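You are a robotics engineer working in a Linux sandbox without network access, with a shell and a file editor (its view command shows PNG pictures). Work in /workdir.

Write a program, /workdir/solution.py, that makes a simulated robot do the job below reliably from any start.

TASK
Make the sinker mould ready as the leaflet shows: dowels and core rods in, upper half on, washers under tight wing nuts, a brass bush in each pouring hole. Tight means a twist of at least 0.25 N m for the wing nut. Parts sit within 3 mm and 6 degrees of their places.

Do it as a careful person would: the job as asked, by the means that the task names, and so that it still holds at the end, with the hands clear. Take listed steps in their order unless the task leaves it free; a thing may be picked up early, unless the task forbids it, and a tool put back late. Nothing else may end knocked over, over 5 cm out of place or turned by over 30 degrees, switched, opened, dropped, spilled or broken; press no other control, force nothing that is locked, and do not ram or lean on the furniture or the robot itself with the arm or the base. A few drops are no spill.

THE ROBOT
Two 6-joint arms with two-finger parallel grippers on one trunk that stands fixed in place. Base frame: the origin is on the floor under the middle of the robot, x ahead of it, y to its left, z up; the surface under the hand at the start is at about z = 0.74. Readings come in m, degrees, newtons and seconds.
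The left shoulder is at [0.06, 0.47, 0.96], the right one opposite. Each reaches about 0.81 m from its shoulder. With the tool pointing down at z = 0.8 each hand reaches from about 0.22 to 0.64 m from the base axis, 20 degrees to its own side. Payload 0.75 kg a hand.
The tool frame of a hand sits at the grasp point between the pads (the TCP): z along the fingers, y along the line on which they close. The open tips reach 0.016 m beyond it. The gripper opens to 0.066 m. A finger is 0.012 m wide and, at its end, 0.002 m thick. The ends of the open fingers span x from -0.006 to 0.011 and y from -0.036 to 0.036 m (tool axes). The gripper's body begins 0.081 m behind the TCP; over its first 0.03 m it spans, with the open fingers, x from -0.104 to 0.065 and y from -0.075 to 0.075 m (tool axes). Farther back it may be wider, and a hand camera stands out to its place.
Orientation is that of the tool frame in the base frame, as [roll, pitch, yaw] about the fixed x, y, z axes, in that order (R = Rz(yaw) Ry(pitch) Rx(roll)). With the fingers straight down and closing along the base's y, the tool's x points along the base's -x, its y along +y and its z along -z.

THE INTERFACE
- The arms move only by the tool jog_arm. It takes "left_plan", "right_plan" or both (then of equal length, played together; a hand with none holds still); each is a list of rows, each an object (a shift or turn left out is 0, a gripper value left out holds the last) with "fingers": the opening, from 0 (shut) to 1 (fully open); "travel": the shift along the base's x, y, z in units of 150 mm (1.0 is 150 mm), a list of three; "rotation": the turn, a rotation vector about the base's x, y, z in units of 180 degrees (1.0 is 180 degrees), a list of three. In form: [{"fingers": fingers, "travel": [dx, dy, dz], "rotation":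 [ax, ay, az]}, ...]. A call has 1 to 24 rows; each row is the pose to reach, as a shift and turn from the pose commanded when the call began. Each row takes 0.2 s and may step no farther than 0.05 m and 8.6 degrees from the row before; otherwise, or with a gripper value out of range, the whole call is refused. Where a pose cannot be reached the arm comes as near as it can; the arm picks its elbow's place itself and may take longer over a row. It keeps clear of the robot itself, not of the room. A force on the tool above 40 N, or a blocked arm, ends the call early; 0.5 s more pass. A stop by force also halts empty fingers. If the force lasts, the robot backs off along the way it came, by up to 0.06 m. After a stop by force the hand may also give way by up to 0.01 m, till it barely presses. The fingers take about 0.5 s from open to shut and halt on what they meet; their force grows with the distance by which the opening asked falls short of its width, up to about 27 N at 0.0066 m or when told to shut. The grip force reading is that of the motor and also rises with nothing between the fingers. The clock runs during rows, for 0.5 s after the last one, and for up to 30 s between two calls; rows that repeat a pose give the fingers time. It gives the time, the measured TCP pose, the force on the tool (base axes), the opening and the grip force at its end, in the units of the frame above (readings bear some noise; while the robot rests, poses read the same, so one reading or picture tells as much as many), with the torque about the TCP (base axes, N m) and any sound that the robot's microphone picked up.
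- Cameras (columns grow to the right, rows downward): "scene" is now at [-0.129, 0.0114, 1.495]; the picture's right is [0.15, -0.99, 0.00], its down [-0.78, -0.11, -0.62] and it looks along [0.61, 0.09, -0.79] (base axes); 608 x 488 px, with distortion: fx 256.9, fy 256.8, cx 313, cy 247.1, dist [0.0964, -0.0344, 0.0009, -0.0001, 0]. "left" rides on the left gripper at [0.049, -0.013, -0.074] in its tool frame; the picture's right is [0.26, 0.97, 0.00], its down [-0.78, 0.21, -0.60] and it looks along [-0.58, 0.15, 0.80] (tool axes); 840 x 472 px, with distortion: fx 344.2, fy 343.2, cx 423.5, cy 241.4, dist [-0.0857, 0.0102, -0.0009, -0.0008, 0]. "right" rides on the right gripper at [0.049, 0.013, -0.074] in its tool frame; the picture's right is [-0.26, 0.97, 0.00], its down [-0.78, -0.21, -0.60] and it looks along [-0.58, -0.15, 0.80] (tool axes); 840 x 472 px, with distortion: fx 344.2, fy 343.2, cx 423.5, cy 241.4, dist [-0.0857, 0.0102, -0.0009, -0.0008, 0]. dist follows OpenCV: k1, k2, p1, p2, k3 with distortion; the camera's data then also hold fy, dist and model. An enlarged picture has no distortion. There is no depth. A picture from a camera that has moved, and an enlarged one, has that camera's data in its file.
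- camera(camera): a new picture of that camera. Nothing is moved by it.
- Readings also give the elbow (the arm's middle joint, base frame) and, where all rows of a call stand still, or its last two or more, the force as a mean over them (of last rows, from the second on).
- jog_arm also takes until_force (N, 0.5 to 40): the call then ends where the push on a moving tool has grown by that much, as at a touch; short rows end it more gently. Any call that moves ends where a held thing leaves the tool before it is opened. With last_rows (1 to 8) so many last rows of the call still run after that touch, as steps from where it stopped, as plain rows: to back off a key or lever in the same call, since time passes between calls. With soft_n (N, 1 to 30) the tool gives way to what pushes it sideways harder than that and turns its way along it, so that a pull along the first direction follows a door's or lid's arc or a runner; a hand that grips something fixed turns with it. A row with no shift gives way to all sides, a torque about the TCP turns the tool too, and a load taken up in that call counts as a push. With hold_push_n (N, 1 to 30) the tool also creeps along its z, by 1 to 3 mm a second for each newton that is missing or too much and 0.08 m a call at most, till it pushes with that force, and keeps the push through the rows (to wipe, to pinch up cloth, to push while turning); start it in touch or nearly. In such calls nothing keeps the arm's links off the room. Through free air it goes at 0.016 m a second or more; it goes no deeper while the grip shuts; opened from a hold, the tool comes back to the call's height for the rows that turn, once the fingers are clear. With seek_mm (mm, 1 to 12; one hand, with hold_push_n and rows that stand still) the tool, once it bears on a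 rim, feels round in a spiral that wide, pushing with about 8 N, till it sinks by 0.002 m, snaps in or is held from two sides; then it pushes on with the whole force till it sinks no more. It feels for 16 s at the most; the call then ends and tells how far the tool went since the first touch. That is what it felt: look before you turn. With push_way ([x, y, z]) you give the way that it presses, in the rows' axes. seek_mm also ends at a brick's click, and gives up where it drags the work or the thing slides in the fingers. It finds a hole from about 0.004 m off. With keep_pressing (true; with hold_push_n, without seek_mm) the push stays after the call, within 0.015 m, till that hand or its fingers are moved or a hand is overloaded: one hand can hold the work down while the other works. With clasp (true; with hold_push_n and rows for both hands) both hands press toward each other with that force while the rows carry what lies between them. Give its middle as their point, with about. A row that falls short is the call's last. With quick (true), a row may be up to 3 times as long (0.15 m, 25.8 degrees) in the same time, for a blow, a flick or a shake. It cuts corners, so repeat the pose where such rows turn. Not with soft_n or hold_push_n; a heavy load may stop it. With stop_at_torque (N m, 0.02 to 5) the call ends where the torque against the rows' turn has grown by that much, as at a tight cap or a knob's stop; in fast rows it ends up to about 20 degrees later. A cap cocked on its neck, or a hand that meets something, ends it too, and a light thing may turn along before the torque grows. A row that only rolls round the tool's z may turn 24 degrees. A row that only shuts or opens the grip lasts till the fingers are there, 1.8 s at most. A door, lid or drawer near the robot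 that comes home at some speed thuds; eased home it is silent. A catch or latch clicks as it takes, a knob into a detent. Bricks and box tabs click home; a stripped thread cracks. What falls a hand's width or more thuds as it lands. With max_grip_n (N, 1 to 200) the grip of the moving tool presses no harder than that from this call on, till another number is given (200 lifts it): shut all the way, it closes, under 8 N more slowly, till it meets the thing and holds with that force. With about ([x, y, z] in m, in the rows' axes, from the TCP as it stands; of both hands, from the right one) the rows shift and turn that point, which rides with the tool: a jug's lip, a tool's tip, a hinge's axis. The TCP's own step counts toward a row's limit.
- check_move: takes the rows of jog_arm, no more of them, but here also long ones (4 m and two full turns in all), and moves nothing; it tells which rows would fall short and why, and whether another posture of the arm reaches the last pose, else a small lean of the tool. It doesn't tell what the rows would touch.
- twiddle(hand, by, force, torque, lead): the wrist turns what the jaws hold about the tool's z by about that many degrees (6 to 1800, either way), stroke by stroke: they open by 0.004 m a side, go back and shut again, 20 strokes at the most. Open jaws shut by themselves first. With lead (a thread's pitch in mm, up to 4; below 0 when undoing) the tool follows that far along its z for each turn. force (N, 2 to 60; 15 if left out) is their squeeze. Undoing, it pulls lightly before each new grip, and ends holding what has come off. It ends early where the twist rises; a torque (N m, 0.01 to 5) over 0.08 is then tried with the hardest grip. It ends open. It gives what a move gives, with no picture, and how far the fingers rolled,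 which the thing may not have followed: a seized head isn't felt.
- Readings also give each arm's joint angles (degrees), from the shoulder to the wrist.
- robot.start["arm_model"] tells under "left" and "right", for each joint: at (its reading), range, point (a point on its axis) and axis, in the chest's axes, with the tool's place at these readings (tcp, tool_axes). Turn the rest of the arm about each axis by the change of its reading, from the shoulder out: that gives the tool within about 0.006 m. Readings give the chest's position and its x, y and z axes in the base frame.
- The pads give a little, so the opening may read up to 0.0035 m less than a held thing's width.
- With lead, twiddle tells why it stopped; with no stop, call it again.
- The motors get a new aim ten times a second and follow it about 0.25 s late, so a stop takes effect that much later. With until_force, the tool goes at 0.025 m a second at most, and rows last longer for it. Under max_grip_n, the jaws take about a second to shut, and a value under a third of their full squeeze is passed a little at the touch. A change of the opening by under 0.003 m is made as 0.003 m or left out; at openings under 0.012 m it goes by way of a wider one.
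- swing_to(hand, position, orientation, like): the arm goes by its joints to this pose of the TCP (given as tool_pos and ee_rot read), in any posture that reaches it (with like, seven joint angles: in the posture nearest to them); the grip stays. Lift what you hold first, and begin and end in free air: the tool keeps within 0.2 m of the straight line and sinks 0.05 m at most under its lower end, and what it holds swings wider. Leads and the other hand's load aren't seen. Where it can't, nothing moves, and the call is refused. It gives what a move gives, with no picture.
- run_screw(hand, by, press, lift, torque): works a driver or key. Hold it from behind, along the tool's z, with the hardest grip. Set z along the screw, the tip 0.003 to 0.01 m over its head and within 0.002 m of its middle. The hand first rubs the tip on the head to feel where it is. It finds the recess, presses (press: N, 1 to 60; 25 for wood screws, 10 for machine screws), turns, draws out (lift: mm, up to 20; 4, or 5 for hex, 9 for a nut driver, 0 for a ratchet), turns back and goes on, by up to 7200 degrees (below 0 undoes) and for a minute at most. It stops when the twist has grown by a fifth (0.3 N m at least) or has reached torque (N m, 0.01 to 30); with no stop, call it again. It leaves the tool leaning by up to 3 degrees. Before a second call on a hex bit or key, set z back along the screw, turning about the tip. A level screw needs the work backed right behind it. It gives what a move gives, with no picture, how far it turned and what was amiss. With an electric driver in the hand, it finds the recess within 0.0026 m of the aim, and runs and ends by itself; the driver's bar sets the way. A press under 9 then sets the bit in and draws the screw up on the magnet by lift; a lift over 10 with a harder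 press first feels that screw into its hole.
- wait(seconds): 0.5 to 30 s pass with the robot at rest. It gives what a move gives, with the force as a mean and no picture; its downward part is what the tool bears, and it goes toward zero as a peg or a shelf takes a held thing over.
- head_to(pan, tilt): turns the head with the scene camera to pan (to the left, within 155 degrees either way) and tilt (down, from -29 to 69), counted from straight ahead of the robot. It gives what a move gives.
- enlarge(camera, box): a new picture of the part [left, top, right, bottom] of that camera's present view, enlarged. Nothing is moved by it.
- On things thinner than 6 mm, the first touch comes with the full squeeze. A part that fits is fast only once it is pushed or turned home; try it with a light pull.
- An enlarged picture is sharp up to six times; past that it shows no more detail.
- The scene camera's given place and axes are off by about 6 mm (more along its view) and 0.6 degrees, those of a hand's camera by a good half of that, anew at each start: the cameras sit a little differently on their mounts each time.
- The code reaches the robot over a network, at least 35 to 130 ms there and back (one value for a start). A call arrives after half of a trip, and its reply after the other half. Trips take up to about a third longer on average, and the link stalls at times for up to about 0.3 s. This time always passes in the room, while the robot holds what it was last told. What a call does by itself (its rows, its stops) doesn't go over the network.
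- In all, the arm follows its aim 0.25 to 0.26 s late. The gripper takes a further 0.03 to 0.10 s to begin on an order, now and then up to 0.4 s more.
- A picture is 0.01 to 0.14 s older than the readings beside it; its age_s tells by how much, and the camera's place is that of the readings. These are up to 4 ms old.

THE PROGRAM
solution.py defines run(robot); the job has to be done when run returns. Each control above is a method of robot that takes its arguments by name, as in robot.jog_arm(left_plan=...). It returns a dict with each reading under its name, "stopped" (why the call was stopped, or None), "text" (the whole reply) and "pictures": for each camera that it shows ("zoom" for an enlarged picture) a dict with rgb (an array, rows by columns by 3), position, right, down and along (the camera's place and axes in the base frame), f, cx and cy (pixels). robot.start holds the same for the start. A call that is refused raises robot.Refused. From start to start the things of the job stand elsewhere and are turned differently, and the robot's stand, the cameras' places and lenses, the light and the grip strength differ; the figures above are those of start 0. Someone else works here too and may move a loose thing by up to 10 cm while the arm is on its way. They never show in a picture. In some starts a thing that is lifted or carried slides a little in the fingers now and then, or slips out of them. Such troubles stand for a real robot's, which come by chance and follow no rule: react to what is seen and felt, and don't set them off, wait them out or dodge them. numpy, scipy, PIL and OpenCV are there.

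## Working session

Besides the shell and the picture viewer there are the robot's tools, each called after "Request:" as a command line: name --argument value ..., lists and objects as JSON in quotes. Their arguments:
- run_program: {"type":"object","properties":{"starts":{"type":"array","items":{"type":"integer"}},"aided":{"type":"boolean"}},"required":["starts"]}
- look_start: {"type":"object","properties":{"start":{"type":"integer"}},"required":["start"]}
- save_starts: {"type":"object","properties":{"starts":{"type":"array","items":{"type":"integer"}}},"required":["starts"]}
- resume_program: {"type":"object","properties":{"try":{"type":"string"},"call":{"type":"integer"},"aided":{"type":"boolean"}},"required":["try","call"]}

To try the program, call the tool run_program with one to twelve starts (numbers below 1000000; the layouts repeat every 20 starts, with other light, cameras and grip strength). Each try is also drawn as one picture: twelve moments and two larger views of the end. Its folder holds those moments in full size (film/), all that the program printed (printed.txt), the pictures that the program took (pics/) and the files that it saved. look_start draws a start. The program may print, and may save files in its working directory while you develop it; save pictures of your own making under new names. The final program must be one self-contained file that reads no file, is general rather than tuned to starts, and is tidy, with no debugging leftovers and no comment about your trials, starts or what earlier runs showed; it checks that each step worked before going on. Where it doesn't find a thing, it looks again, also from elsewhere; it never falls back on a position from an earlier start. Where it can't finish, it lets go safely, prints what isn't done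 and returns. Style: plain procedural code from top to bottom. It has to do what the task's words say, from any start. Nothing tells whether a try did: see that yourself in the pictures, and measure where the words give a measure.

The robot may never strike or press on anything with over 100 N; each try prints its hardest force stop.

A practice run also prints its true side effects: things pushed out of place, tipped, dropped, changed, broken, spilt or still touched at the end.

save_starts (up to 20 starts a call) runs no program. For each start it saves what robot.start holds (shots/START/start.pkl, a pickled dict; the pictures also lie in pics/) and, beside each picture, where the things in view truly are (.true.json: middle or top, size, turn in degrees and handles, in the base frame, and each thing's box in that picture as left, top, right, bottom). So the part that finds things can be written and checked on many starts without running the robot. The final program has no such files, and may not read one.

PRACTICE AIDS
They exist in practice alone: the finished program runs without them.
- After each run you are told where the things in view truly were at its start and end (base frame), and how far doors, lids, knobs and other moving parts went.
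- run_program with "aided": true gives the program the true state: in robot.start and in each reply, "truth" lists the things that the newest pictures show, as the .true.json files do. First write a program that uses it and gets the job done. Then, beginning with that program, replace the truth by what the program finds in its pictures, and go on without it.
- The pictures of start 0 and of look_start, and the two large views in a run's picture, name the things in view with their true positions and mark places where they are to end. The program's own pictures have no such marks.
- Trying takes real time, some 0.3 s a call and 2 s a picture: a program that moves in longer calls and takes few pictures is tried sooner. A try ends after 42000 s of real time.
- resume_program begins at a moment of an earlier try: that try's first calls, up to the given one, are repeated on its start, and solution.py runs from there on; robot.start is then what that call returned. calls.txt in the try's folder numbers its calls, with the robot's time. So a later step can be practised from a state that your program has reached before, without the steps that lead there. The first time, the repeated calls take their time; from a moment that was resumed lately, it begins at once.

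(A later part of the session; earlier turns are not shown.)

```bash
cd /workdir; cat src/p2_forms.py src/p7_move.py
```

```text
# The mould base has its origin under the middle of its plate, x along the row of cavities and the ledge at -y.
BLOCK_Y, PLATE_TOP, BLOCK_TOP, UPPER_TOP, STUD_TOP = 18, 9.7, 32, 48, 60
STUD_X, DOWEL_X, DOWEL_Y = (-106, 106), (-89, 89), 15
CAVITY_X = (-68, -34, 0, 34, 68)
BOARD_TOP = 12


def base_pieces():
    y, z = BLOCK_Y, BLOCK_TOP
    pieces = [box(-130, 130, -55, 55, 0, PLATE_TOP, (0.05, 0.3, 0.5), "dark"),
              box(-84, 84, -45, y - 26, PLATE_TOP, 25, (0.1, 0.3, 0.3), "dark"),
              box(-120, 120, y - 26, y + 26, PLATE_TOP, z, (0.3, 1, 1), "grey"),
              box(-84, 84, -45, -41.5, 25, 28, (0, 0.3, 0.3))]
    for i, x in enumerate(CAVITY_X):
        pieces.append(mark(oval(x, y, z, 6.5 + 0.74 * i, 9.7 + 1.1 * i), trust=0.7))
        pieces += [mark([(x + s, y + t * 16, z), (x + s, y + t * 25, z)], trust=0.5, closed=False)
                   for s in (-2.15, 2.15) for t in (-1, 1)]
    pieces += [round_bar(x, y, z, STUD_TOP - 0.5, 3.9, trust=(0.3, 0.7, 0.3)) for x in STUD_X]
    pieces += [mark(oval(x, y + DOWEL_Y, z, 5.1)) for x in DOWEL_X]
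    pieces += [mark([(x, y - 26, 11), (x, y - 26, z - 1)], -EY, closed=False) for x in (-112, -100)]
    return pieces


def upper_pieces(y, z):
    """The upper half with its middle at y and z."""
    holes = [(x, y, 5.2) for x in CAVITY_X] + [(x, y, 4.7) for x in STUD_X] + [(x, y + DOWEL_Y, 5.3) for x in DOWEL_X]
    return [box(-120, 120, y - 26, y + 26, z - 8, z + 8, (0.3, 1, 1)),
            box(-120, 120, y - 26, y + 26, z + 7, z + 8, (0, 0, 0), "grey"),
            box(-112, -100, y - 25.9, y - 17, z + 7, z + 8.05, (0, 0, 1), "red"),
            *[mark(oval(*middle, z + 8, r)) for *middle, r in holes]]


def nut_board_form():
    return shape(6, box(-130, 130, -110, 110, 0, BOARD_TOP, (0, 0.3, 1), "wood"),
                 box(-45, 45, -25, 1, BOARD_TOP, 22, (0.2, 0.5, 0.7)),
                 *[mark(oval(x, -12, 22, 5.6), trust=1.5) for x in (-25, 25)],
                 *[round_bar(x, -65, BOARD_TOP, 16.6, 2.6, trust=(0, 0.3, 0.3)) for x in (30, 90)],
                 *[round_bar(x, -65, BOARD_TOP, top, r, trust=(0, 0, 0)) for x in (-30, -90) for top, r in ((19, 7), (23, 2.6))])


def rod_board_form():
    return shape(6, box(-130, 130, -110, 110, 0, BOARD_TOP, (0, 0.3, 1), "wood"),
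                 box(-115, 115, 52, 78, BOARD_TOP, 22, (0.2, 0.5, 0.7)),
                 box(-115, 115, -15, -9, BOARD_TOP, 16.5, (0.1, 0.3, 0.3)),
                 *[mark(oval(46 * i, 65, 22, 5.6), trust=1.5) for i in range(-2, 3)])


def nut_form():
    wing = np.array([(7.5, 0, -8.5), (18.2, 0, -0.4), (19.1, 0, 5.3), (17.3, 0, 9.2), (11.7, 0, 9.5), (6.7, 0, 0.6)])
    return shape(1.3, round_bar(0, 0, -10, -0.6, 7.8, colour="grey"),
                 *[loft(wing * [s, 1, 1] - 1.8 * EY, wing * [s, 1, 1] + 1.8 * EY, colour="grey") for s in (-1, 1)],
                 mark(oval(0, 0, -10, 4.55), -EZ, 0.7), mark(oval(0, 0, -0.6, 4.55), EZ, 0.7))


def finger_form(side):
    """One finger in the tool's axes with the jaws shut; only its tip is true enough to be fitted."""
    mirror = np.array([1, side, 1])
    tip = np.array([(-1.75, 0, 16.7), (8.1, 0, 16.7), (8.1, 1.7, 16.7), (-1.75, 1.7, 16.7)]) * mirror
    waist = np.array([(-9.75, 2.2, -6.3), (12.85, 2.4, -6.3), (12.7, 11.7, -6.3), (-9.75, 11.7, -6.3)]) * mirror
    root = 2 * waist - tip
    heel = np.array([(-27, 7, -60), (21, 7, -60), (21, 38, -60), (-27, 38, -60)]) * mirror
    knuckle = [oval(8, -48, y, 18, count=12)[:, [0, 2, 1]] * mirror for y in (6, 28)]
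    return shape(0.9, loft(waist, tip, True, (0, 1, 1)),
                 *[loft(*ends, trust=(0, 0, 0)) for ends in ((root, waist), (heel, root), knuckle)])


# A small part has its origin in its middle and z along its axis: up when it is seated, for a rod toward its tip.
FORMS = {
    "base": shape(4, *base_pieces()), "upper": shape(4, *upper_pieces(0, 0)),
    "mould": shape(4, *base_pieces(), *upper_pieces(BLOCK_Y, UPPER_TOP - 8)),
    "nut board": nut_board_form(), "rod board": rod_board_form(), "nut": nut_form(),
    "dowel": shape(1.5, round_bar(0, 0, -13.7, 12.5, 4.85, trust=(0.3, 1, 0.3), colour="dark"),
                   round_bar(0, 0, -15, -13.7, 3.6, 4.85, (0.3, 0.7, 0), "dark"),
                   round_bar(0, 0, 12.5, 15, 4.85, 3.7, (0, 1, 1), "dark")),
    "washer": shape(1.5, round_bar(0, 0, -2, 2, 10.9, colour="dark"),
                    mark(oval(0, 0, 2, 4.5), EZ, 0.5), mark(oval(0, 0, -2, 4.5), -EZ, 0.5)),
    "rod": shape(2.5, box(-6.1, 6.1, -6.1, 6.1, -44, -14.5, colour="orange"),
                 round_bar(0, 0, -14.5, 43.5, 1.8, trust=(0.3, 1, 0.7), colour="dark")),
    "bush": shape(2, round_bar(0, 0, -3.4, 11.2, 10.8, colour="brass"),
                  round_bar(0, 0, -11, -3.4, 4.5, trust=(1, 1, 0.3), colour="brass")),
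    "finger -": finger_form(-1), "finger +": finger_form(1),
    "gripper": shape(50, box(-115, 66, -22, 22, -130, -72), box(-25, 30, -80, 80, -130, -70),
                     box(-45, 45, -45, 45, -260, -100)),
}
# The base is called the mould once the upper half is on it.
BOARDS = ("nut board", "rod board")
FITTINGS = ("base", *BOARDS, "mould")
LARGE = FITTINGS + ("upper",)
ROUND = ("bush", "dowel", "washer")
PARTS = dict(dowel=2, rod=5, upper=1, washer=2, nut=2, bush=5)

# Where the parts belong, in the axes of the base.
SEATS = {"dowel": [pose(MM * np.array([x, BLOCK_Y + DOWEL_Y, BLOCK_TOP])) for x in DOWEL_X],
         "rod": [pose(MM * np.array([x, 4.5, BLOCK_TOP])) @ spin(0, -np.pi / 2) for x in CAVITY_X],
         "upper": [pose(MM * np.array([0, BLOCK_Y, UPPER_TOP - 8]))],
         "washer": [pose(MM * np.array([x, BLOCK_Y, UPPER_TOP + 2])) for x in STUD_X],
         "nut": [pose(MM * np.array([x, BLOCK_Y, UPPER_TOP + 14])) for x in STUD_X],
         "bush": [pose(MM * np.array([x, BLOCK_Y, UPPER_TOP + 3.4])) for x in CAVITY_X]}

# ---------------------------------------------------------------- moving

PARKED = {hand: pose([0.25, SHOULDER[hand][1], 1.05]) @ DOWN for hand in HANDS}


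def take_reply(job, hand, reply):
    arm = job.arms[hand]
    note_readings(job, reply)
    if reply["stopped"] or "out of reach" in reply["text"]:
        arm.aim, arm.astray = arm.q, True
        raise Trouble(f"the {hand} arm stopped: {reply['stopped'] or 'out of reach'}")


def send(job, hand, aims, opening=None, **options):
    """Commands the joint angles in aims one after the other."""
    arm = job.arms[hand]
    start, poses = chain(hand, arm.aim)[0], []
    for a, b in zip([arm.aim] + aims, aims):
        count = 1
        while True:
            path = [chain(hand, a + (b - a) * i / count)[0] for i in range(count + 1)]
            steps = np.array([gap(*pair) for pair in zip(path[1:], path)])
            excess = max(np.linalg.norm(steps[:, :3], axis=1).max() / 0.04, np.linalg.norm(steps[:, 3:], axis=1).max() / 0.146)
            if excess <= 1:
                break
            count = int(count * excess) + 1
        poses += path[1:]
    grip = {}
    if opening is not None:
        arm.asked = min(opening, FULL_OPENING)
        grip["fingers"] = arm.asked / FULL_OPENING
    while poses:
        steps = [gap(T, start) for T in poses[:20]]
        rows = [dict(travel=list(d[:3] / 0.15), rotation=list(d[3:] / np.pi), **grip) for d in steps]
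        take_reply(job, hand, job.robot.jog_arm(**{hand + "_plan": rows}, **options))
        start, poses = poses[len(steps) - 1], poses[20:]
    arm.aim = aims[-1]


def swing(job, hand, aim):
    """Commands joint angles directly, after which the commanded pose is known for sure."""
    arm, T = job.arms[hand], chain(hand, aim)[0]
    angles = Rotation.from_matrix(T[:3, :3]).as_euler("xyz", degrees=True)
    like = np.insert(aim / DEG * ([1] * 6 if hand == "right" else [-1, 1, 1, -1, 1, -1]), 2, 0)
    for _ in range(3):
        reply = job.robot.swing_to(hand=hand, position=list(T[:3, 3]), orientation=list(angles), like=list(like))
        if arm.held or "left the tool" not in (reply["stopped"] or ""):
            break
    take_reply(job, hand, reply)
    arm.aim, arm.astray = aim, False


def aim_for(arm, hand, q, last):
    """The command under which the joints come from the readings last to rest at q, for all their sag and friction."""
    arm.way = np.where(np.abs(q - last) > 0.02 * DEG, np.sign(q - last), arm.way)
    return q + yielding(hand, q, arm.load) + arm.way * FRICTION_LAG


def follow(job, hand, path, rest=0, **options):
    """Goes through a list of joint readings; a joint that turns back has its slack taken up first."""
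    arm = job.arms[hand]
    before = arm.way
    aims = [aim_for(arm, hand, path[0], arm.q)]
    if (arm.way != before)[1:3].any():
        aims.insert(0, arm.q + yielding(hand, arm.q, arm.load) + 0.7 * arm.way * FRICTION_LAG)
    aims += [aim_for(arm, hand, q, last) for q, last in zip(path[1:], path)]
    send(job, hand, aims + aims[-1:] * rest, **options)


def creep(job, hand, T, point=TIP):
    """Makes a short move that brings a point of the tool exactly to its place.

    The shoulder sticks too much for that, so it stays as it is and the tool leans a little instead;
    less so with the upper half, which jams on its dowels unless it is level.
    """
    arm, q = job.arms[hand], solve(job, hand, T)
    stay = arm.q[1] - q[1]
    if abs(stay) < (0.6 if arm.load else 2) * DEG:
        tool, points, axes = chain(hand, q)
        effect = np.vstack([np.cross(axes, apply(tool, point) - points).T / 0.01, axes.T])
        q += np.insert(np.linalg.lstsq(np.delete(effect, 1, 1), -stay * effect[:, 1], rcond=None)[0], 1, stay)
        arm.way[1] = 0
    swing(job, hand, aim_for(arm, hand, q, arm.q))


def line_to(job, hand, T, pace):
    """The joint readings along the straight way to T, about pace apart."""
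    start = tool_of(job, hand)
    d = gap(T, start)
    count = int(max(np.linalg.norm(d[:3]) / pace, np.linalg.norm(d[3:]) / (6 * DEG))) + 1
    return [readings_for(job, hand, nudge(start, d * i / count))[0] for i in range(1, count)] + [solve(job, hand, T)]


def glide(job, hand, T, pace=10 * MM, **options):
    follow(job, hand, line_to(job, hand, T, pace), **options)


def set_jaws(job, hand, opening):
    send(job, hand, [job.arms[hand].aim], opening)


def is_rolled(T):
    return abs(T[2, 1]) > 0.6


def lifted(job, hand, T, height):
    """T raised along the fingers' faces, and drawn toward the shoulder as far as the reach demands."""
    T = pose(height * (EZ if is_rolled(T) else unit(EZ - T[2, 1] * T[:3, 1]))) @ T
    excess = readings_for(job, hand, T)[1] - LONGEST_REACH + 2 * MM
    return pose(max(excess, 0) * unit(SHOULDER[hand] - apply(T, -WRIST_TO_TCP * EZ))) @ T


def route_to(job, hand, q):
    """Joint readings that lead to q, over whatever stands in the way."""
    arm, heights = job.arms[hand], room_of(job).body
    points = np.vstack(hand_points(FULL_OPENING) + hand_points(0)[:1])
    if arm.held:
        points = np.vstack([points, apply(arm.held.T, FORMS[arm.held.kind].point[::5])])
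    ends, routes = [tool_of(job, hand), tool_of(job, hand, q)], []
    for floor in TABLE + np.array([0, 0.07, 0.1, 0.13, 0.17, 0.22, 0.3]):
        rises = [max(0, floor - apply(T, points)[:, 2].min()) for T in ends]
        corners = [readings_for(job, hand, lifted(job, hand, T, rise))[0] for T, rise in zip(ends, rises)]
        corners = [arm.q] + [np.clip(corner, JOINT_LOW, JOINT_HIGH) for corner in corners] + [q]
        poses = np.array([tool_of(job, hand, a + (b - a) * share) for a, b, count in zip(corners, corners[1:], (4, 30, 4))
                          for share in np.linspace(0, 1, count)])
        space, wanted = headroom(heights, poses, points), 0.022
        for T, there in zip(ends, space[[0, -1]]):
            away = np.linalg.norm((poses - T)[:, :2] @ np.array([[0.05, 0], [0, 0.05], [0, 0], [1, 1]]), axis=1).max(-1)
            wanted = np.minimum(wanted, there - 3 * MM + 0.5 * away)
        routes.append((min(0, (space - wanted).min(), plinth_room(poses).min() + 5 * MM), corners[1:]))
        if routes[-1][0] == 0:
            break
    return max(routes, key=lambda way: way[0])[1]


def regain(job, hand):
    """After a stop, lifts the hand and gives it a known command again."""
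    arm = job.arms[hand]
    if arm.astray:
        arm.way = np.zeros(6)
        T = tool_of(job, hand)
        glide(job, hand, lifted(job, hand, T, np.clip(TABLE + 0.2 - T[2, 3], 0.001, 0.09)))
        swing(job, hand, aim_for(arm, hand, arm.q, arm.q))


def go(job, hand, q, opening=None):
    regain(job, hand)
    arm, path = job.arms[hand], []
    for corner in route_to(job, hand, q):
        if np.abs(corner - (path[-1] if path else arm.q)).max() > 0.3 * DEG:
            path.append(corner)
    arm.parked = False
    follow(job, hand, path or [q], rest=1, opening=opening)


def park(job, hand):
    if not job.arms[hand].parked:
        go(job, hand, joints_for(hand, PARKED[hand])[0])
        job.arms[hand].parked = True


def travel(job, hand, T, opening=None):
    """Takes a hand to a pose in free air, with the other one out of the way."""
    q = solve(job, hand, T)
    park(job, HANDS[1 - HANDS.index(hand)])
    go(job, hand, q, opening)
```

```bash
cd /workdir; for d in runs/034_*; do echo $d $(ls $d/pics | wc -l) first $(stat -c %y $d/pics/$(ls $d/pics | head -1) | cut -c12-19) last $(stat -c %y $d/out.txt | cut -c12-19) $(ls $d | grep -v '^v\|^c[0-9]' | tr '\n' ' '); done; df -h /workdir | tail -1; du -sh runs; free -m; cat dev/trace.py; cat dev/e6.py dev/logwrap.py
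```

```text
runs/034_start101 556 first 00:00:00 last 10:18:53 calls.txt film film.png log.pkl out.txt pics printed.txt scene1249.jpg scene186.jpg scene232.jpg scene74.jpg solution.py
runs/034_start102 194 first 00:00:00 last 09:40:44 out.txt pics printed.txt scene152.jpg scene205.jpg scene75.jpg solution.py
runs/034_start103 204 first 00:00:00 last 09:40:43 out.txt pics printed.txt scene179.jpg scene88.jpg solution.py
runs/034_start104 142 first 00:00:00 last 09:40:47 out.txt pics printed.txt scene183.jpg scene74.jpg solution.py
runs/034_start105 154 first 00:00:00 last 09:14:32 out.txt pics printed.txt scene140.jpg scene74.jpg solution.py
runs/034_start106 506 first 00:00:00 last 10:16:59 calls.txt film film.png log.pkl out.txt pics printed.txt scene122.jpg scene278.jpg scene722.jpg scene74.jpg solution.py
runs/034_start108 176 first 00:00:00 last 09:40:34 out.txt pics printed.txt scene103.jpg scene176.jpg scene74.jpg solution.py
runs/034_start110 556 first 00:00:00 last 10:23:01 calls.txt film film.png log.pkl out.txt pics printed.txt scene1354.jpg scene172.jpg scene403.jpg scene74.jpg solution.py
runs/034_start111 768 first 00:00:00 last 10:25:33 calls.txt film film.png log.pkl out.txt pics printed.txt scene1112.jpg scene1262.jpg scene1505.jpg scene1534.jpg scene167.jpg scene275.jpg scene557.jpg scene74.jpg scene872.jpg scene890.jpg scene908.jpg solution.py
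runs/034_start113 592 first 00:00:00 last 10:20:46 calls.txt film film.png log.pkl out.txt pics printed.txt scene165.jpg scene362.jpg scene449.jpg scene74.jpg scene799.jpg solution.py
runs/034_start114 642 first 00:00:00 last 10:18:50 calls.txt film film.png log.pkl out.txt pics printed.txt scene1054.jpg scene116.jpg scene74.jpg scene839.jpg scene901.jpg scene963.jpg solution.py
runs/034_start115 444 first 00:00:00 last 10:12:41 calls.txt film film.png log.pkl out.txt pics printed.txt scene120.jpg scene198.jpg scene74.jpg solution.py
/dev/vda        252G  6.1G   76G   8% /
3.9G	runs
               total        used        free      shared  buff/cache   available
Mem:            3984         333        3338          13         550        3651
Swap:              0           0           0

# ---- tracing
PEND=[]; TRUTH=[]
def flush(job):
    while PEND: v,n=PEND.pop(); overlay(job,v,f'v{n}')
def wrap(name):
    def deco(f):
        old=globals()[name]; globals()[name]=lambda *a,**k: f(old,*a,**k)
    return deco
def P(job,*a): print(f'[{_n(job)}]',*a)
def mm(v): return np.round(np.asarray(v)*1e3,1).tolist()
def ck(job): flush(job); save(job,f'c{_n(job)}')
def terr(job,th):
    if th.T is None: return ''
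    L=job.robot._log; T=place_of(job,th); tr=next((e[2]['truth'] for e in L[::-1] if 'truth' in e[2]),[])
    c=[(np.array(t['centre'])-(th.kind in('base','mould'))*.03*EZ,t['tilt']) for t in tr if NAMES.get(t['name'])==th.kind.replace('mould','base')]
    if not c: return f'tilt {angle_between(T[:3,2],EZ)/DEG:.0f}'
    p,tilt=min(c,key=lambda x:np.linalg.norm(x[0]-T[:3,3]))
    return f'err{mm(T[:3,3]-p)} tilt {angle_between(T[:3,2],EZ)/DEG:.0f}/{tilt:.0f}'
def nm(job,th): return f'{th.kind}#{job.things.index(th)}'
@wrap('look')
def _(old,job,hand,*a):
    flush(job); v=old(job,hand,*a); PEND.append((v,_n(job))); return v
@wrap('calibrate')
def _(old,job): old(job); P(job,'CALIBRATED',[(t.kind,terr(job,t)) for t in known(job,'base','upper')],(job.error[ZEROS['left']]/DEG).round(1),(job.error[ZEROS['right']]/DEG).round(1))
@wrap('glance')
def _(old,job,p):
    flush(job); v=old(job,p); PEND.append((v,_n(job))); return v
@wrap('send')
def _(old,job,*a,**k): flush(job); return old(job,*a,**k)
@wrap('swing')
def _(old,job,*a,**k): flush(job); return old(job,*a,**k)
@wrap('follow_up')
def _(old,job,view,th,*a):
    T0=th.T; f=old(job,view,th,*a)
    P(job,'  see',th.kind,'held' if th.hand else '',f'{f.support:.2f} w{f.weight:.0f}' if f else 'NOT SEEN',np.round(gap(th.T,T0)*U6,1).tolist(),terr(job,th)); return f
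@wrap('inspect')
def _(old,job,th):
    T0=th.T; old(job,th); P(job,'inspect' if th.sure else '!inspect',nm(job,th),th.sure,mm(T0[:3,3]),mm((th.T-T0)[:3,3]) if th.T is not None else None,terr(job,th))
@wrap('discover')
def _(old,job,view):
    m=missing(job); old(job,view)
    if m and len(m)<20: P(job,'discover',view.camera,[(nm(job,t),mm(t.T[:3,3])) if t.T is not None else nm(job,t) for t in m])
    elif m: P(job,'discover first, missing',[nm(job,t) for t in missing(job)])
@wrap('survey')
def _(old,job):
    ck(job); s=[t for t in loose(job) if t.sure]; old(job); P(job,'SURVEY doubts',[nm(job,t) for t in s if not t.sure]); overlay(job,job.scene,f'v{_n(job)}')
@wrap('pick_up')
def _(old,job,m,route):
    P(job,'PICK',nm(job,m.thing),mm(m.thing.T[:3,3]),'up',m.thing.T[2,:3].round(2).tolist(),m.hand,'grip',[g is m.grip for g in GRIPS[m.thing.kind]].index(True),f'cost {m.cost:.1f}/{m.effort:.1f}')
    return old(job,m,route)
@wrap('set_jaws')
def _(old,job,hand,o): old(job,hand,o); P(job,'  jaws',round(o*1e3,1),'->',round(job.arms[hand].opening*1e3,1),'N',job.robot._log[-1][2][hand+'_finger_force'])
@wrap('misfit')
def _(old,job,th,goal):
    r=old(job,th,goal); P(job,'  misfit',mm(r),'F',job.arms[th.hand].force if th.hand else ''); return r
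@wrap('set_down')
def _(old,job,hand,route,i,turned):
    goal=route.places[i]@turned
    P(job,'SET DOWN',mm(goal[:3,3]),goal[2,:3].round(1),'q',(readings_for(job,hand,goal@inverse(job.arms[hand].held.T))[0]/DEG).round()); return old(job,hand,route,i,turned)
@wrap('insert')
def _(old,job,hand,seat): P(job,'INSERT',mm(seat[:3,3])); return old(job,hand,seat)
@wrap('note_seat')
def _(old,job,th,seats):
    L=inverse(job.base.T)@th.T; seat=min(seats,key=lambda s:np.linalg.norm((s-L)[:3,3]))
    r=old(job,th,seats)
    if np.linalg.norm((L-seat)[:3,3])<.015 and th.sure: P(job,'SEATED' if r else '!UNSEATED',nm(job,th),np.round(gap(L,seat)*U6,1)[:3].tolist(),round(angle_between(L[:3,2],seat[:3,2])/DEG,1)); return r
@wrap('move_part')
def _(old,job,*a): ck(job); return old(job,*a)
@wrap('run_down')
def _(old,job,*a): ck(job); return old(job,*a)
@wrap('clear_hands')
def _(old,job): ck(job); P(job,'CLEAR'); return old(job)
@wrap('forget')
def _(old,job): print('!FORGET') if hasattr(job,'P') else 0; return old(job)
@wrap('on_stud')
def _(old,job,hand,nut,**k):
    y=yaw_of(nut.T); r=old(job,hand,nut,**k); P(job,'  on stud %.1f yaw %.0f (%.0f)'%(r/MM,yaw_of(nut.T)/DEG,y/DEG),terr(job,nut)); return r
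@wrap('tighten')
def _(old,job,hand):
    n=len(job.robot._log); r=old(job,hand); P(job,'TIGHTEN',r,[e[2][hand+'_moment'][2] for e in job.robot._log[n:]]); return r
@wrap('drag')
def _(old,job,s):
    ck(job); P(job,'DRAG',s.hand,s.end,len(s.states),'tool z',s.grip[:3,2].round(2),'to',s.states[-1]*[1e3,1e3,1/DEG]); old(job,s)
    P(job,'  base at',mm(job.base.T[:2,3]),round(yaw_of(job.base.T)/DEG,1))
class Trouble(Exception):
    def __str__(s): return '!! '+s.args[0]
MOST_IDLE=4

class _Logged:
    def __init__(s, robot):
        s._r = robot; s.start = robot.start; s.Refused = robot.Refused; s._log = []; s._n = 0
        s._add('start', {}, robot.start)
    def _add(s, n, k, r):
        d = {a: b for a, b in r.items() if a != 'pictures'}
        d['pictures'] = {c: {a: b for a, b in p.items() if a != 'rgb'} for c, p in r.get('pictures', {}).items()}
        s._log.append((n, k, d))
    def note(s, **k): s._log.append(('note', k, {}))
    def __getattr__(s, n):
        def f(**k):
            r = getattr(s._r, n)(**k); s._n += 1; s._add(n, k, r); return r
        return f
_run = run
def run(robot):
    import pickle, sys, traceback, contextlib
    w = _Logged(robot)
    with open('out.txt', 'w', buffering=1) as f, contextlib.redirect_stdout(f):
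        try: _run(w)
        except Exception: traceback.print_exc(file=f)
        finally: pickle.dump(w._log, open('log.pkl', 'wb'))
```

```bash
cd /workdir; cat src/p6_plan.py
```

```text
# ---------------------------------------------------------------- room and grips

CELL, MAP_CORNER, MAP_SIZE = 2 * MM, np.array([0.1, -0.8]), np.array([400, 826])
MAP_POINTS = np.stack(np.meshgrid(*[np.arange(n) * CELL for n in MAP_SIZE], indexing="ij"), -1) + MAP_CORNER
FULL_OPENING = 66 * MM
PLAYS = np.array([10, 7, 4.5]) * MM
LEEWAY = 3 * MM
TIP = np.array([3.1, 0, 16.7]) * MM
WORKING_REACH = 0.592
# The upper front edge of the robot's own plinth, as x and z.
PLINTH_CORNER = np.array([0.168, 0.822])
SET_DOWN_COST = 5


def cells_of(points):
    x, y = (np.clip(((points[..., i] - MAP_CORNER[i]) / CELL + 0.5).astype(int), 0, MAP_SIZE[i] - 1) for i in (0, 1))
    return x * MAP_SIZE[1] + y


def disc(radius):
    return cv2.getStructuringElement(cv2.MORPH_ELLIPSE, (2 * radius + 1, 2 * radius + 1))


def front_edge(job, view):
    """How far ahead the bench begins."""
    aim_view(job, view)
    rows = MAP_POINTS[55:200, 160:640:8]
    green = sample(colours_of(job, view), project(view, np.dstack([rows, 0 * rows[..., 0] + TABLE]))[0].round()) == BENCH
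    return rows[np.argmax(green.mean(1) > 0.4), 0, 0]


def chart_clutter(job, view):
    """Maps the height of whatever large stands on the bench and is no part of the job, taken to be as deep as high."""
    colours = colours_of(job, view)
    foreign = ((colours == WOOD) | (colours > DIM)).astype(np.uint8)
    for thing in known(job):
        blank(view, foreign, FORMS[thing.kind], place_of(job, thing), 0)
    foreign = cv2.morphologyEx(cv2.morphologyEx(foreign, cv2.MORPH_CLOSE, disc(1)), cv2.MORPH_OPEN, disc(12))
    points = MAP_POINTS[::2, ::2]
    covered, heights = points[..., 0] > job.front + 0.01, np.full(points.shape[:2], TABLE, np.float32)
    for level in np.arange(0, 0.7, 0.014):
        covered &= sample(foreign, project(view, np.dstack([points, 0 * heights + TABLE + level]))[0].round()) > 0
        heights += covered * 0.55 * 0.014
    heights = cv2.morphologyEx(heights, cv2.MORPH_CLOSE, np.ones((1, 21)))
    job.clutter = cv2.resize(heights, tuple(MAP_SIZE[::-1]), interpolation=cv2.INTER_NEAREST)
    job.clutter[MAP_POINTS[..., 0] < job.front] = TABLE - 2 * MM


def relief(job, things):
    """The height of the clutter and of the given things over each cell."""
    heights = job.clutter.copy()
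    for thing in things:
        for solid in FORMS[thing.kind].solids:
            corners = apply(thing.T, solid["corners"])[:, :2] - MAP_CORNER
            window = tuple(slice(max(0, int(a / CELL)), int(b / CELL) + 2) for a, b in zip(corners.min(0), corners.max(0)))
            normals = solid["normals"] @ thing.T[:3, :3].T
            room = solid["offsets"] + normals @ thing.T[:3, 3] - MAP_POINTS[window] @ normals[:, :2].T
            room += 0.6 * MM * np.linalg.norm(normals[:, :2], axis=1)
            up = normals[:, 2] > -1e-6
            top = (room[..., up] / np.maximum(normals[up, 2], 1e-6)).min(-1)
            bottom = (room[..., ~up] / normals[~up, 2]).max(-1)
            heights[window] = np.maximum(heights[window], np.where(top > bottom, top, 0))
    return heights


def room_of(job, *besides):
    """The relief of all that is not held, as it is and widened for finger tips, fingers and the gripper's body."""
    heights = relief(job, [thing for thing in known(job) if not thing.hand and thing not in besides])
    return Record(plain=heights, **{name: cv2.dilate(heights, disc(radius)).ravel()
                                    for name, radius in (("tips", 1), ("fingers", 2), ("body", 5))})


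def hand_points(opening):
    """Points on the finger tips, on the rest of the fingers and on the gripper's body, in the tool's axes."""
    def slices(levels, count):
        return np.array([(x, side * (opening / MM / 2 + y), z) for z in levels for side in (-1, 1)
                         for x in np.linspace(-1.75 - 0.38 * (16.7 - z), 8.1 + 0.26 * (16.7 - z), count)
                         for y in (0.1 * (16.7 - z), 1.7 + 0.41 * (16.7 - z))]) * MM

    body = [(x, y, z) for x, z in ((-17, -72), (19, -72), (-25, -100), (30, -100)) for y in range(-78, 79, 26)]
    body += [(x, y, z) for x, z in ((55, -71), (66, -82), (36, -85), (-104, -95), (-114, -120), (-84, -105), (-40, -87))
             for y in (-21, 0, 21)]
    body += [(x, y, -190) for x in (-40, 40) for y in (-40, 40)]
    return slices((16.7, 12, 7, 1), 3), slices((-6, -15, -25, -36, -48), 4), np.array(body) * MM


def headroom(heights, T, points):
    """How far the lowest of some points, carried by each of the poses T, stays over a relief."""
    moved = points.astype(np.float32) @ T[:, :3, :3].astype(np.float32).transpose(0, 2, 1) + T[:, None, :3, 3].astype(np.float32)
    return (moved[..., 2] - heights[cells_of(moved)]).min(1)


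def tip_room(heights, T, width, play):
    """How far the finger tips stay over a relief while they shut on a part from play beyond its width."""
    return headroom(heights, T, np.vstack([hand_points(width + play)[0], hand_points(width)[0]]))


def crowding(room, T, width):
    """What it costs to grip something of this width at the poses T; infinite where the hand has no room."""
    _, fingers, body = hand_points(width + PLAYS[0])
    space = headroom(room.body, T, body) / MM
    cost = np.where(space < 3, np.inf, np.maximum(12 - space, 0) / 4.5)
    free = np.flatnonzero(cost < np.inf)
    T = T[free]
    edge = np.vstack([hand_points(width + play)[0][:12] for play in (0, PLAYS[-1])])
    space = headroom(room.fingers, T, fingers) / MM
    cost[free] += np.where((space < -2) | (headroom(room.plain.ravel(), T, edge) < -LEEWAY), np.inf, np.maximum(3 - space, 0))
    for heights, play, weight in ((room.tips, PLAYS[-1], 4), (room.tips, PLAYS[0], 1.5), (room.body, PLAYS[0], 0.4)):
        cost[free] += weight * np.clip((MM - tip_room(heights, T, width, play)) / (6 * MM), 0, 1)
    return cost


def plinth_room(T):
    """How much room the gripper has at the poses T before the robot takes it to meet its own plinth."""
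    body = T[:, :3] @ np.array([(-0.006, 0, -0.073, 1), (-0.032, 0, -0.104, 1)]).T
    return np.linalg.norm(np.maximum(body[:, ::2] - PLINTH_CORNER[:, None], 0), axis=1).min(1) - 0.095


def strain(job, hand, T):
    """What the arm's posture costs with the tool at the poses T; infinite where it is out of reach."""
    q, reach = readings_for(job, hand, T)
    spare = np.minimum(q - JOINT_LOW, JOINT_HIGH - q)
    cost = (np.maximum(reach - 0.54, 0) / 0.035) ** 2 + (np.arccos(np.clip(-T[:, 2, 2], -1, 1)) / (32 * DEG)) ** 2
    cost += (T[:, 2, 1] / 0.2) ** 2 + (np.maximum(35 * DEG - spare[:, 4], 0) / (20 * DEG)) ** 2 + 0.1 * np.abs(q[:, 5])
    return np.where((plinth_room(T) > 0) & (reach < WORKING_REACH) & (spare > 6 * DEG).all(1), cost, np.inf)


def pose_over(job, point, distance, opening, anew=False):
    """The hand and pose, pointing at a point from a distance, that are easiest to get to or that see it anew."""
    poses = np.array([pose(point) @ spin(2, yaw * DEG) @ spin(1, lean * DEG) @ DOWN @ pose(-distance * EZ)
                      for yaw in range(0, 360, 15) for lean in range(-30, 41, 10)])
    ways = np.array([np.abs(readings_for(job, hand, poses)[0] - job.arms[hand].q).max(1) for hand in HANDS])
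    cost = np.array([strain(job, hand, poses) for hand in HANDS]) + 3 * crowding(room_of(job), poses, opening)
    cost += 2 * np.abs(ways - job.dice.uniform(1.2, 2.6)) if anew else 0.5 * ways
    side, best = np.unravel_index(cost.argmin(), cost.shape)
    return HANDS[side] if cost.min() < np.inf else None, poses[best]


def make_grip(T, width, bite, seats=False, roll=24):
    """A pinch of the origin of T, with the tips bite millimetres past it and the jaws up to roll degrees off level."""
    return Record(T=T @ DOWN @ pose(bite * MM * EZ - TIP), width=width * MM, seats=seats, roll=roll * DEG)


def grips_across(height, heading, width, bite, widest=180, seats=True):
    """Grips at a height on a part's axis that lean from it by up to widest degrees."""
    return [make_grip(pose(height * MM * EZ) @ spin(2, heading * DEG) @ spin(1, lean * DEG), width, bite, seats)
            for lean in range(-widest, widest + (widest < 180), 5)]


def grips_along(height, width, bite, headings=(0,), roll=24):
    """Grips of a part by its ends."""
    return [make_grip(pose(height * MM * EZ) @ spin(2, heading * DEG) @ spin(0, side * DEG), width, bite, roll=roll)
            for heading in headings for side in (-90, 90)]


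HUB_GRIP = make_grip(pose(np.array([-1.6, 0, -5.3]) * MM), 15.3, 1.5, seats=True)
GRIPS = {"dowel": (grips_across(9, 0, 9.7, 1.5) + grips_along(0, 30, 2.5)
                   + grips_across(-1, 0, 9.7, 1.5, seats=False)[::3] + grips_across(-9, 0, 9.7, 1.5, seats=False)[::3]),
         "rod": grips_across(-27, 0, 12.2, 2.5) + grips_across(-4, 0, 3.6, 2, seats=False)[::2],
         "bush": grips_across(4, 0, 21.6, 2.5) + grips_along(0, 22.2, 3),
         "washer": grips_across(0, 0, 21.8, 0.7, 35),
         "upper": grips_across(2.5, 0, 52, 1.5, 30) + grips_across(2.5, 180, 52, 1.5, 30),
         "nut": ([HUB_GRIP] + grips_across(-5.3, 0, 15.3, 1.5, 35, seats=False)
                 + grips_along(-5.3, 9.4, 0.5, range(-30, 31, 15), roll=65))}
# The turns about its axis that leave a part as it was.
ALIKE = {kind: spin(2, np.arange(0, 360, step) * DEG)
         for kind, step in dict(dowel=10, bush=10, washer=10, rod=90, nut=180, upper=360).items()}
# A rod that lies rolled a little may be pinched askew.
ASKEW = dict(ALIKE, rod=(ALIKE["rod"][:, None] @ spin(2, np.array([0, -10, 10, -20, 20]) * DEG)).reshape(-1, 4, 4))


def grip_costs(job, room, places, turns, grips):
    """For each place of a part, each hand and each grip: the cost at the best of some turns, and that turn."""
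    parts = np.reshape(places, (-1, 1, 4, 4)) @ turns
    costs = np.full((len(places), 2, len(grips), len(turns)), np.inf)
    for g, grip in enumerate(grips):
        upward = parts[:, :, 2, :3] @ grip.T[:3, :3]
        place, turned = np.nonzero((upward[..., 2] < -np.cos(max(grip.roll, 58 * DEG)))
                                   & (np.abs(upward[..., 1]) < np.sin(grip.roll)))
        T = parts[place, turned] @ grip.T
        cost = np.array([strain(job, hand, T) for hand in HANDS])
        some = np.flatnonzero(cost.min(0) < np.inf)
        if len(some):
            cost[:, some] += crowding(room, T[some], grip.width)
        costs[place, :, g, turned] = cost.T
    return costs.min(-1), costs.argmin(-1)


def parking_places(job, room, kind, barred, tilts):
    """Poses with one of some tilts in which a part can be set down on flat free ground, clear of the barred cells."""
    form, places, dice = FORMS[kind], [], job.dice
    high = cv2.dilate(room.plain + barred, disc(5)).ravel()
    low = cv2.erode(room.plain, disc(2)).ravel()
    levels = TABLE + MM * np.array([0, PLATE_TOP, BOARD_TOP] + [UPPER_TOP] * (kind == "washer"))
    spots = MAP_POINTS[::5, ::5].reshape(-1, 2)
    far = np.array([np.linalg.norm(spots - SHOULDER[hand][:2], axis=1) for hand in HANDS])
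    spots = spots[np.argsort(far.max(0) + dice.uniform(0, 0.25, len(spots)) + (far.min(0) > 0.6) + (spots[:, 0] < job.front + 0.04))]
    for tilt in tilts:
        yaws = [0] if kind in ROUND and tilt[2, 2] == 1 else np.arange(0, 360, 30)
        for yaw in yaws:
            T = spin(2, yaw * DEG) @ tilt
            steps = [np.linspace(a, b, int((b - a) / (6 * MM)) + 2) for a, b in zip(form.corners.min(0), form.corners.max(0))]
            foot = np.unique(apply(T, np.stack(np.meshgrid(*steps), -1).reshape(-1, 3))[:, :2].round(4), axis=0)
            cells = cells_of(spots[:1500, None] + foot)
            floor = low[cells].min(1)
            flat = np.flatnonzero((high[cells].max(1) < floor + MM) & (np.abs(floor[:, None] - levels).min(1) < MM))
            flat = np.r_[flat[:12], dice.permutation(flat[12:])[:12]] if len(yaws) > 1 else flat[:400:3]
            places += [pose([*spots[i], floor[i] - apply(T, form.corners)[:, 2].min()]) @ T for i in flat]
    return places


def tipping_places(job):
    """Poses on the mould from which a nut falls upright, and those it falls into.

    A nut on its side can only be held by its end faces, and the hand has to roll far to raise it: that takes a high place.
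    """
    upright = [job.base.T @ pose(np.array([x, BLOCK_Y, UPPER_TOP + 10]) * MM) @ spin(2, yaw * DEG)
               for x in (-51, -17, 17, 51) for yaw in range(0, 360, 15)]
    edge = pose(np.array([0, -7.75, -10]) * MM)
    ways = (edge @ spin(0, 30 * DEG) @ inverse(edge), np.eye(4))
    return ([T @ way @ spin(2, turned * DEG) for T in upright for turned in range(-30, 31, 15)] for way in ways)


def plan_route(job, kind, seats, barred=0, tilts=None):
    """The places on the way of a part, what is left to do from each, and what each grip costs from then on.

    Without seats, the way ends at any parking place.
    """
    room = room_of(job)
    tilts = tilts or [spin(0, rest * DEG) for rest in dict(rod=(90,), upper=(0,), washer=(0,)).get(kind, (0, 90))]
    places = seats + parking_places(job, room, kind, barred, tilts)
    put = grip_costs(job, room, places, ALIKE[kind], GRIPS[kind])[0]
    put[:len(seats), :, [not grip.seats for grip in GRIPS[kind]]] = np.inf
    rests, take = places, put
    if kind == "nut" and seats:
        tipped, fallen = tipping_places(job)
        put = np.vstack([put, grip_costs(job, room, tipped, ALIKE[kind], GRIPS[kind])[0]])
        take = np.vstack([take, grip_costs(job, room, fallen, ALIKE[kind], GRIPS[kind])[0]])
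        places, rests = places + tipped, rests + fallen
    left = np.where(np.arange(len(places)) < (len(seats) or len(places)), 0, np.inf)
    for _ in range(5):
        onward = (put + left[:, None, None]).min(0, initial=np.inf)
        left = np.minimum(left, (take + onward).min((1, 2)) + SET_DOWN_COST)
    return Record(places=places, rests=rests, seats=len(seats), left=left, onward=onward)


def best_move(job, thing, route):
    """The hand and grip with which a part is best picked up for a route; the more often it was tried, the more by chance."""
    costs, turns = grip_costs(job, room_of(job, thing), [thing.T], ASKEW[thing.kind], GRIPS[thing.kind])
    total = costs[0] + route.onward + max(thing.tries - 2, 0) * job.dice.uniform(0, 1, route.onward.shape)
    at = np.unravel_index(total.argmin(), total.shape)
    return Record(thing=thing, cost=total[at], effort=costs[0][at], hand=HANDS[at[0]], grip=GRIPS[thing.kind][at[1]],
                  turn=ASKEW[thing.kind][turns[0][at]])


def best_slide(job, thing):
    """The shift along the ground that takes a part to where it has the best grip."""
    room, points = room_of(job, thing), apply(thing.T, FORMS[thing.kind].point)
    shifts = np.array([spin(2, angle)[:3, 0] * length for angle in np.arange(16) * np.pi / 8 for length in (0.02, 0.035, 0.05)])
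    way = points + np.linspace(0.2, 1, 5)[:, None, None, None] * shifts[:, None]
    blocked = (room.plain.ravel()[cells_of(way)] > way[..., 2] + 2 * MM).mean((0, 2))
    costs = grip_costs(job, room, [pose(shift) @ thing.T for shift in shifts], ASKEW[thing.kind], GRIPS[thing.kind])[0]
    costs = np.minimum(costs.min((1, 2)), 20) + 300 * blocked + 40 * np.linalg.norm(shifts, axis=1)
    costs += 100 * (way[-1, ..., 0].min(-1) < job.front + 0.02) + job.dice.uniform(0, thing.tries, len(costs))
    return shifts[costs.argmin()]


def best_place(job, hand, route):
    """Where on its route a part is best put, as it now sits in the hand: the place's index and the part's turn."""
    thing, grip, side = job.arms[hand].held, job.arms[hand].grip, HANDS.index(hand)
    held = Record(T=inverse(thing.T), width=grip.width, roll=grip.roll)
    room = room_of(job)
    for drop in (0, 3 * MM, 6 * MM):
        costs, turns = grip_costs(job, room, [raised(T, drop) for T in route.places], ALIKE[thing.kind], [held])
        total = costs[:, side, 0] + route.left
        total[:route.seats] += 0 if grip.seats else np.inf
        if total.min(initial=np.inf) < np.inf:
            return total.argmin(), ALIKE[thing.kind][turns[total.argmin(), side, 0]]
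    raise Trouble(f"no way to put the {thing.kind} down")


# ---------------------------------------------------------------- bringing the mould within reach

DRAG_X = 103 * MM
TRAIL = 0.27
EASY_REACH = 0.555


def on_base(states, x, y):
    """Where a point of the base (metres) lies for states given as x, y and yaw."""
    c, s = np.cos(states[..., 2]), np.sin(states[..., 2])
    return np.stack([states[..., 0] + c * x - s * y, states[..., 1] + s * x + c * y], -1)


def shortfall(hand, states, seat, axis=None):
    """How far an upright hand falls short of a seat; if it may lean along one axis of the base only, counted along that."""
    to = on_base(states, *seat[:2, 3]) - SHOULDER[hand][:2]
    if axis is None:
        return np.maximum(np.linalg.norm(to, axis=-1) - EASY_REACH, 0)
    to = np.abs(on_base(states * [0, 0, -1], to[..., 0], to[..., 1]))
    room = EASY_REACH ** 2 - to[..., 1 - axis] ** 2
    return np.maximum(to[..., axis] - np.sign(room) * np.sqrt(np.abs(room)), 0)


def awkwardness(job, states):
    """How hard the mould is to work on: above all, a hand has to stand upright over each stud."""
    cost = sum((np.minimum(*(shortfall(hand, states, seat) for hand in HANDS)) / 0.01) ** 2 for seat in SEATS["nut"])
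    cost += (np.maximum(job.front - plate_outline(states)[..., 0].min(-1), 0) / 0.015) ** 2
    for kind, axis, most in (("dowel", None, 4), ("rod", 1, 4), ("upper", 0, 12), ("bush", None, 4)):
        hand = HANDS[int(sum(thing.T[1, 3] for thing in loose(job, kind)) < 0)]
        cost += sum(np.minimum((shortfall(hand, states, seat, axis) / 0.1) ** 2, 1) * most for seat in SEATS[kind]) / 2
    return cost


def drag_grips(end):
    """Tool poses in the base's axes with the fingers on the sides of its block, at one of its ends."""
    return np.array([pose([end * DRAG_X, BLOCK_Y * MM, (17 + abs(roll) / 6) * MM]) @ spin(0, roll * DEG)
                     @ spin(1, lean * DEG) @ spin(2, flip) @ DOWN @ pose(-TIP)
                     for roll in (0, -11, 11) for lean in range(-40, 41, 10) for flip in (0, np.pi)])


def plate_outline(states):
    x, y = np.linspace(-0.13, 0.13, 14), np.linspace(-0.055, 0.055, 7)
    return on_base(states[..., None, :], np.r_[x, x, 0 * y - 0.13, 0 * y + 0.13], np.r_[0 * x - 0.055, 0 * x + 0.055, y, y])


def free_distance(heights):
    return cv2.distanceTransform((heights < TABLE + MM).astype(np.uint8), cv2.DIST_L2, 3).ravel() * CELL


def pulled(state, end, shifts):
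    """The states that the base passes through when one end is led along each of some shifts, in centimetre steps."""
    held, yaw, trace = on_base(state, end * DRAG_X, BLOCK_Y * MM), np.full(len(shifts), state[2]), []
    for step in range(1, 17):
        yaw = yaw + end * (np.cos(yaw) * shifts[:, 1] - np.sin(yaw) * shifts[:, 0]) / TRAIL
        trace.append(np.c_[on_base(np.c_[held + step * shifts, yaw], -end * DRAG_X, -BLOCK_Y * MM), yaw])
    return np.array(trace)


def plan_drags(job):
    """The strokes that bring the base, drawn like a trailer by one end or the other, to a better place."""
    fixed = free_distance(relief(job, known(job, *BOARDS)))
    movable, room = free_distance(relief(job, loose(job))), room_of(job)
    start = np.r_[job.base.T[:2, 3], yaw_of(job.base.T)]
    least = min(7 * MM, fixed[cells_of(plate_outline(start))].min())
    shifts = 0.01 * np.c_[np.cos(np.arange(24) * np.pi / 12), np.sin(np.arange(24) * np.pi / 12)]
    grips = {end: drag_grips(end) for end in (-1, 1)}
    beam, best = [(0, start, [])], (awkwardness(job, start), [])
    for depth in range(6):
        ahead = []
        for (spent, state, strokes), end, hand in product(beam, grips, HANDS):
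            tools = pose([*state[:2], TABLE]) @ spin(2, state[2]) @ grips[end]
            effort = strain(job, hand, tools) + 60 * np.abs(tools[:, 2, 1])
            effort += 0 if depth else crowding(room, tools, FULL_OPENING - PLAYS[-1])
            if effort.min() == np.inf:
                continue
            grip, trace = grips[end][effort.argmin()], pulled(state, end, shifts)
            rim, wrist = plate_outline(trace), on_base(trace, *apply(grip, -WRIST_TO_TCP * EZ)[:2])
            barred = (fixed[cells_of(rim)].min(-1) < least) | (rim[..., 0].min(-1) < job.front - 0.045)
            barred |= np.linalg.norm(wrist - SHOULDER[hand][:2], axis=-1) > WORKING_REACH
            cost = np.cumsum(np.where(barred, np.inf, 0.02) + 0.4 * (movable[cells_of(rim)].min(-1) < least), 0)
            cost += spent + 0.8 + 0.15 * effort.min()
            ahead += [(cost[step, i], trace[step, i], strokes, hand, end, grip, trace[:step + 1, i])
                      for step, i in np.argwhere(cost < np.inf) if step]
        if not ahead:
            break
        states = np.array([way[1] for way in ahead])
        worth = np.array([way[0] for way in ahead]) + awkwardness(job, states)
        order = np.argsort(worth)
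        order = order[np.sort(np.unique(np.round(states[order] / [0.02, 0.02, 0.12]), axis=0, return_index=True)[1])]
        beam = [(spent, state, strokes + [Record(hand=hand, end=end, grip=grip, states=trace)])
                for spent, state, strokes, hand, end, grip, trace in (ahead[i] for i in order[:60])]
        best = min(best, (worth[order[0]], beam[0][2]), key=lambda way: way[0])
    return best[1]


def swept_cells(strokes):
    """A map of where the base passes."""
    cells = np.zeros(MAP_SIZE, np.uint8)
    for stroke in strokes:
        for rim in plate_outline(stroke.states):
            paint(cells, (rim - MAP_CORNER)[:, ::-1] / CELL, 1)
    return cells
```

```bash
cd /workdir; cat dev/w.sh; cat dev/m.py; bash dev/w.sh 034_start102 95 152 170 UNSEATED
```

```text
# window of a log: w.sh run from to [width] [extra grep -v]
grep -v "^  File\|^    \|^Trace" /workdir/runs/$1/out.txt | awk -v a=$2 -v b=$3 '/^\[[0-9]/{n=substr($1,2)+0} n>=a&&n<=b' | grep -v "see base\|see mould\|see nut board\|see rod board${5:+\\|$5}" | cut -c1-${4:-150}
import sys,cv2,numpy as np
# m.py run cols scale n1 n2 ... (n or n:x0,y0,x1,y1)
run,cols,sc=sys.argv[1],int(sys.argv[2]),float(sys.argv[3]); ims=[]
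for a in sys.argv[4:]:
    n,*b=a.split(':'); r=run
    if '/' in n: r,n=n.split('/')
    im=cv2.imread(f'/workdir/runs/{r}/v{n}.jpg')
    if b: x0,y0,x1,y1=map(int,b[0].split(',')); im=im[y0:y1,x0:x1]
    im=cv2.resize(im,None,fx=sc,fy=sc,interpolation=cv2.INTER_AREA if sc<1 else cv2.INTER_CUBIC); cv2.putText(im,n,(4,16),0,.5,(0,255,255)); ims.append(im)
h=max(i.shape[0] for i in ims); w=max(i.shape[1] for i in ims); W=np.zeros((h*((len(ims)+cols-1)//cols),w*cols,3),np.uint8)
for k,i in enumerate(ims): W[(k//cols)*h:(k//cols)*h+i.shape[0],(k%cols)*w:(k%cols)*w+i.shape[1]]=i
cv2.imwrite('/workdir/m.png',W)
[109]   jaws 66.0 -> 66.0 N 0.0
[111]   base at [377.5, 141.1] 81.6
[111] DRAG left 1 8 tool z [-0.  0. -1.] to [341.13  87.11  92.82]
[117]   jaws 0.0 -> 51.8 N 33.0
[126]   jaws 66.0 -> 66.0 N 0.1
[128]   base at [341.8, 95.7] 96.0
[128] DRAG left 1 2 tool z [-0.  0. -1.] to [354.08  88.78  91.99]
[133]   jaws 0.0 -> 51.8 N 33.0
[138]   jaws 66.0 -> 66.0 N 0.1
[140]   base at [354.8, 93.2] 91.2
[152]   see upper  0.84 w304 [-0.2, 0.0, -0.2, -0.2, 0.6, 0.1] err[-3.2, -6.6, 0.2] tilt 0/0
[152] SURVEY doubts []
[152] PICK dowel#4 [364.8, -210.1, 755.0] up [0.02, 0.0, 1.0] right grip 36 cost 0.2/0.1
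```

```bash
cd /workdir; bash dev/w.sh 034_start102 152 200 170 UNSEATED; ls runs/034_start102 | grep '^v1[5-9]' | tr '\n' ' '
```

```text
[152]   see upper  0.84 w304 [-0.2, 0.0, -0.2, -0.2, 0.6, 0.1] err[-3.2, -6.6, 0.2] tilt 0/0
[152] SURVEY doubts []
[152] PICK dowel#4 [364.8, -210.1, 755.0] up [0.02, 0.0, 1.0] right grip 36 cost 0.2/0.1
[154]   see dowel  0.76 w64 [1.9, 0.4, -0.5, 2.5, -4.2, 0.1] err[-1.4, -4.6, -0.2] tilt 6/0
[156]   see dowel  0.74 w68 [0.6, 0.5, -0.9, -0.2, 0.6, 0.4] err[-0.9, -4.3, -1.1] tilt 6/0
[157]   jaws 19.7 -> 20.2 N 0.2
[162]   jaws 0.0 -> 8.6 N 33.0
[164]   see dowel held 0.68 w43 [-0.0, -3.4, 0.6, -0.8, 5.6, 0.0] err[-2.0, -4.5, -1.3] tilt 1/1
[164] INSERT [-89.0, 33.0, 32.0]
[166]   see dowel held 0.71 w39 [-2.5, -1.0, 2.2, 3.3, -4.9, -0.6] err[0.4, -10.6, -1.9] tilt 6/1
[171]   see dowel held 0.73 w39 [-0.6, -0.2, 1.2, 0.2, 0.5, 0.6] err[0.3, -9.4, -5.0] tilt 1/5
[171]   misfit [[1.3, 0.6, 19.0]] F [3.  7.  0.5]
[174]   misfit [[-0.5, -0.2, 15.3]] F [ 6.  10.7 -0.1]
[177]   misfit [[0.2, 1.2, 20.7]] F [4.  9.1 1.2]
[180]   misfit [[-0.0, 0.3, 17.9]] F [5.4 9.6 0.8]
[181]   misfit [[-0.2, -0.0, 14.9]] F [5.2 9.1 1.3]
[182]   misfit [[-0.2, -0.1, 11.5]] F [4.8 9.4 0.9]
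[182]   misfit [[-0.2, -0.1, 11.5]] F [4.8 9.4 0.9]
[182]   misfit [[-0.2, -0.1, 11.5]] F [4.8 9.4 0.9]
[183]   misfit [[0.7, 0.9, 9.5]] F [ 5.3 10.   7. ]
[184]   misfit [[1.6, 1.7, 9.6]] F [ -8.1 -18.1  12.4]
[185]   misfit [[1.9, 3.0, 9.4]] F [ 2.4  5.3 14. ]
[187]   jaws 19.7 -> 19.7 N 0.1
[189]   see dowel  0.68 w55 [1.9, 5.5, 7.2, -1.7, -2.6, 0.0] err[1.3, -8.3, -7.8] tilt 3/0
!! the dowel does not sit right
[189] CLEAR
v152.jpg v154.jpg v156.jpg v164.jpg v166.jpg v171.jpg v18.jpg v189.jpg 
```

```bash
cd /workdir; python3 -c "
import cv2; print(cv2.imread('runs/034_start102/v164.jpg').shape)"; python3 dev/m.py 034_start102 2 0.8 156 164 166 171 180 189 2>&1 || python3 dev/m.py 034_start102 2 0.8 156 164 166 171 189
```

```text
(475, 840, 3)
[ WARN:0@0.071] global loadsave.cpp:275 findDecoder imread_('/workdir/runs/034_start102/v180.jpg'): can't open/read file: check file path/integrity
Traceback (most recent call last):
  File "/workdir/dev/m.py", line 9, in <module>
    im=cv2.resize(im,None,fx=sc,fy=sc,interpolation=cv2.INTER_AREA if sc<1 else cv2.INTER_CUBIC); cv2.putText(im,n,(4,16),0,.5,(0,255,255)); ims.append(im)
cv2.error: OpenCV(4.12.0) /io/opencv/modules/imgproc/src/resize.cpp:4208: error: (-215:Assertion failed) !ssize.empty() in function 'resize'
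```

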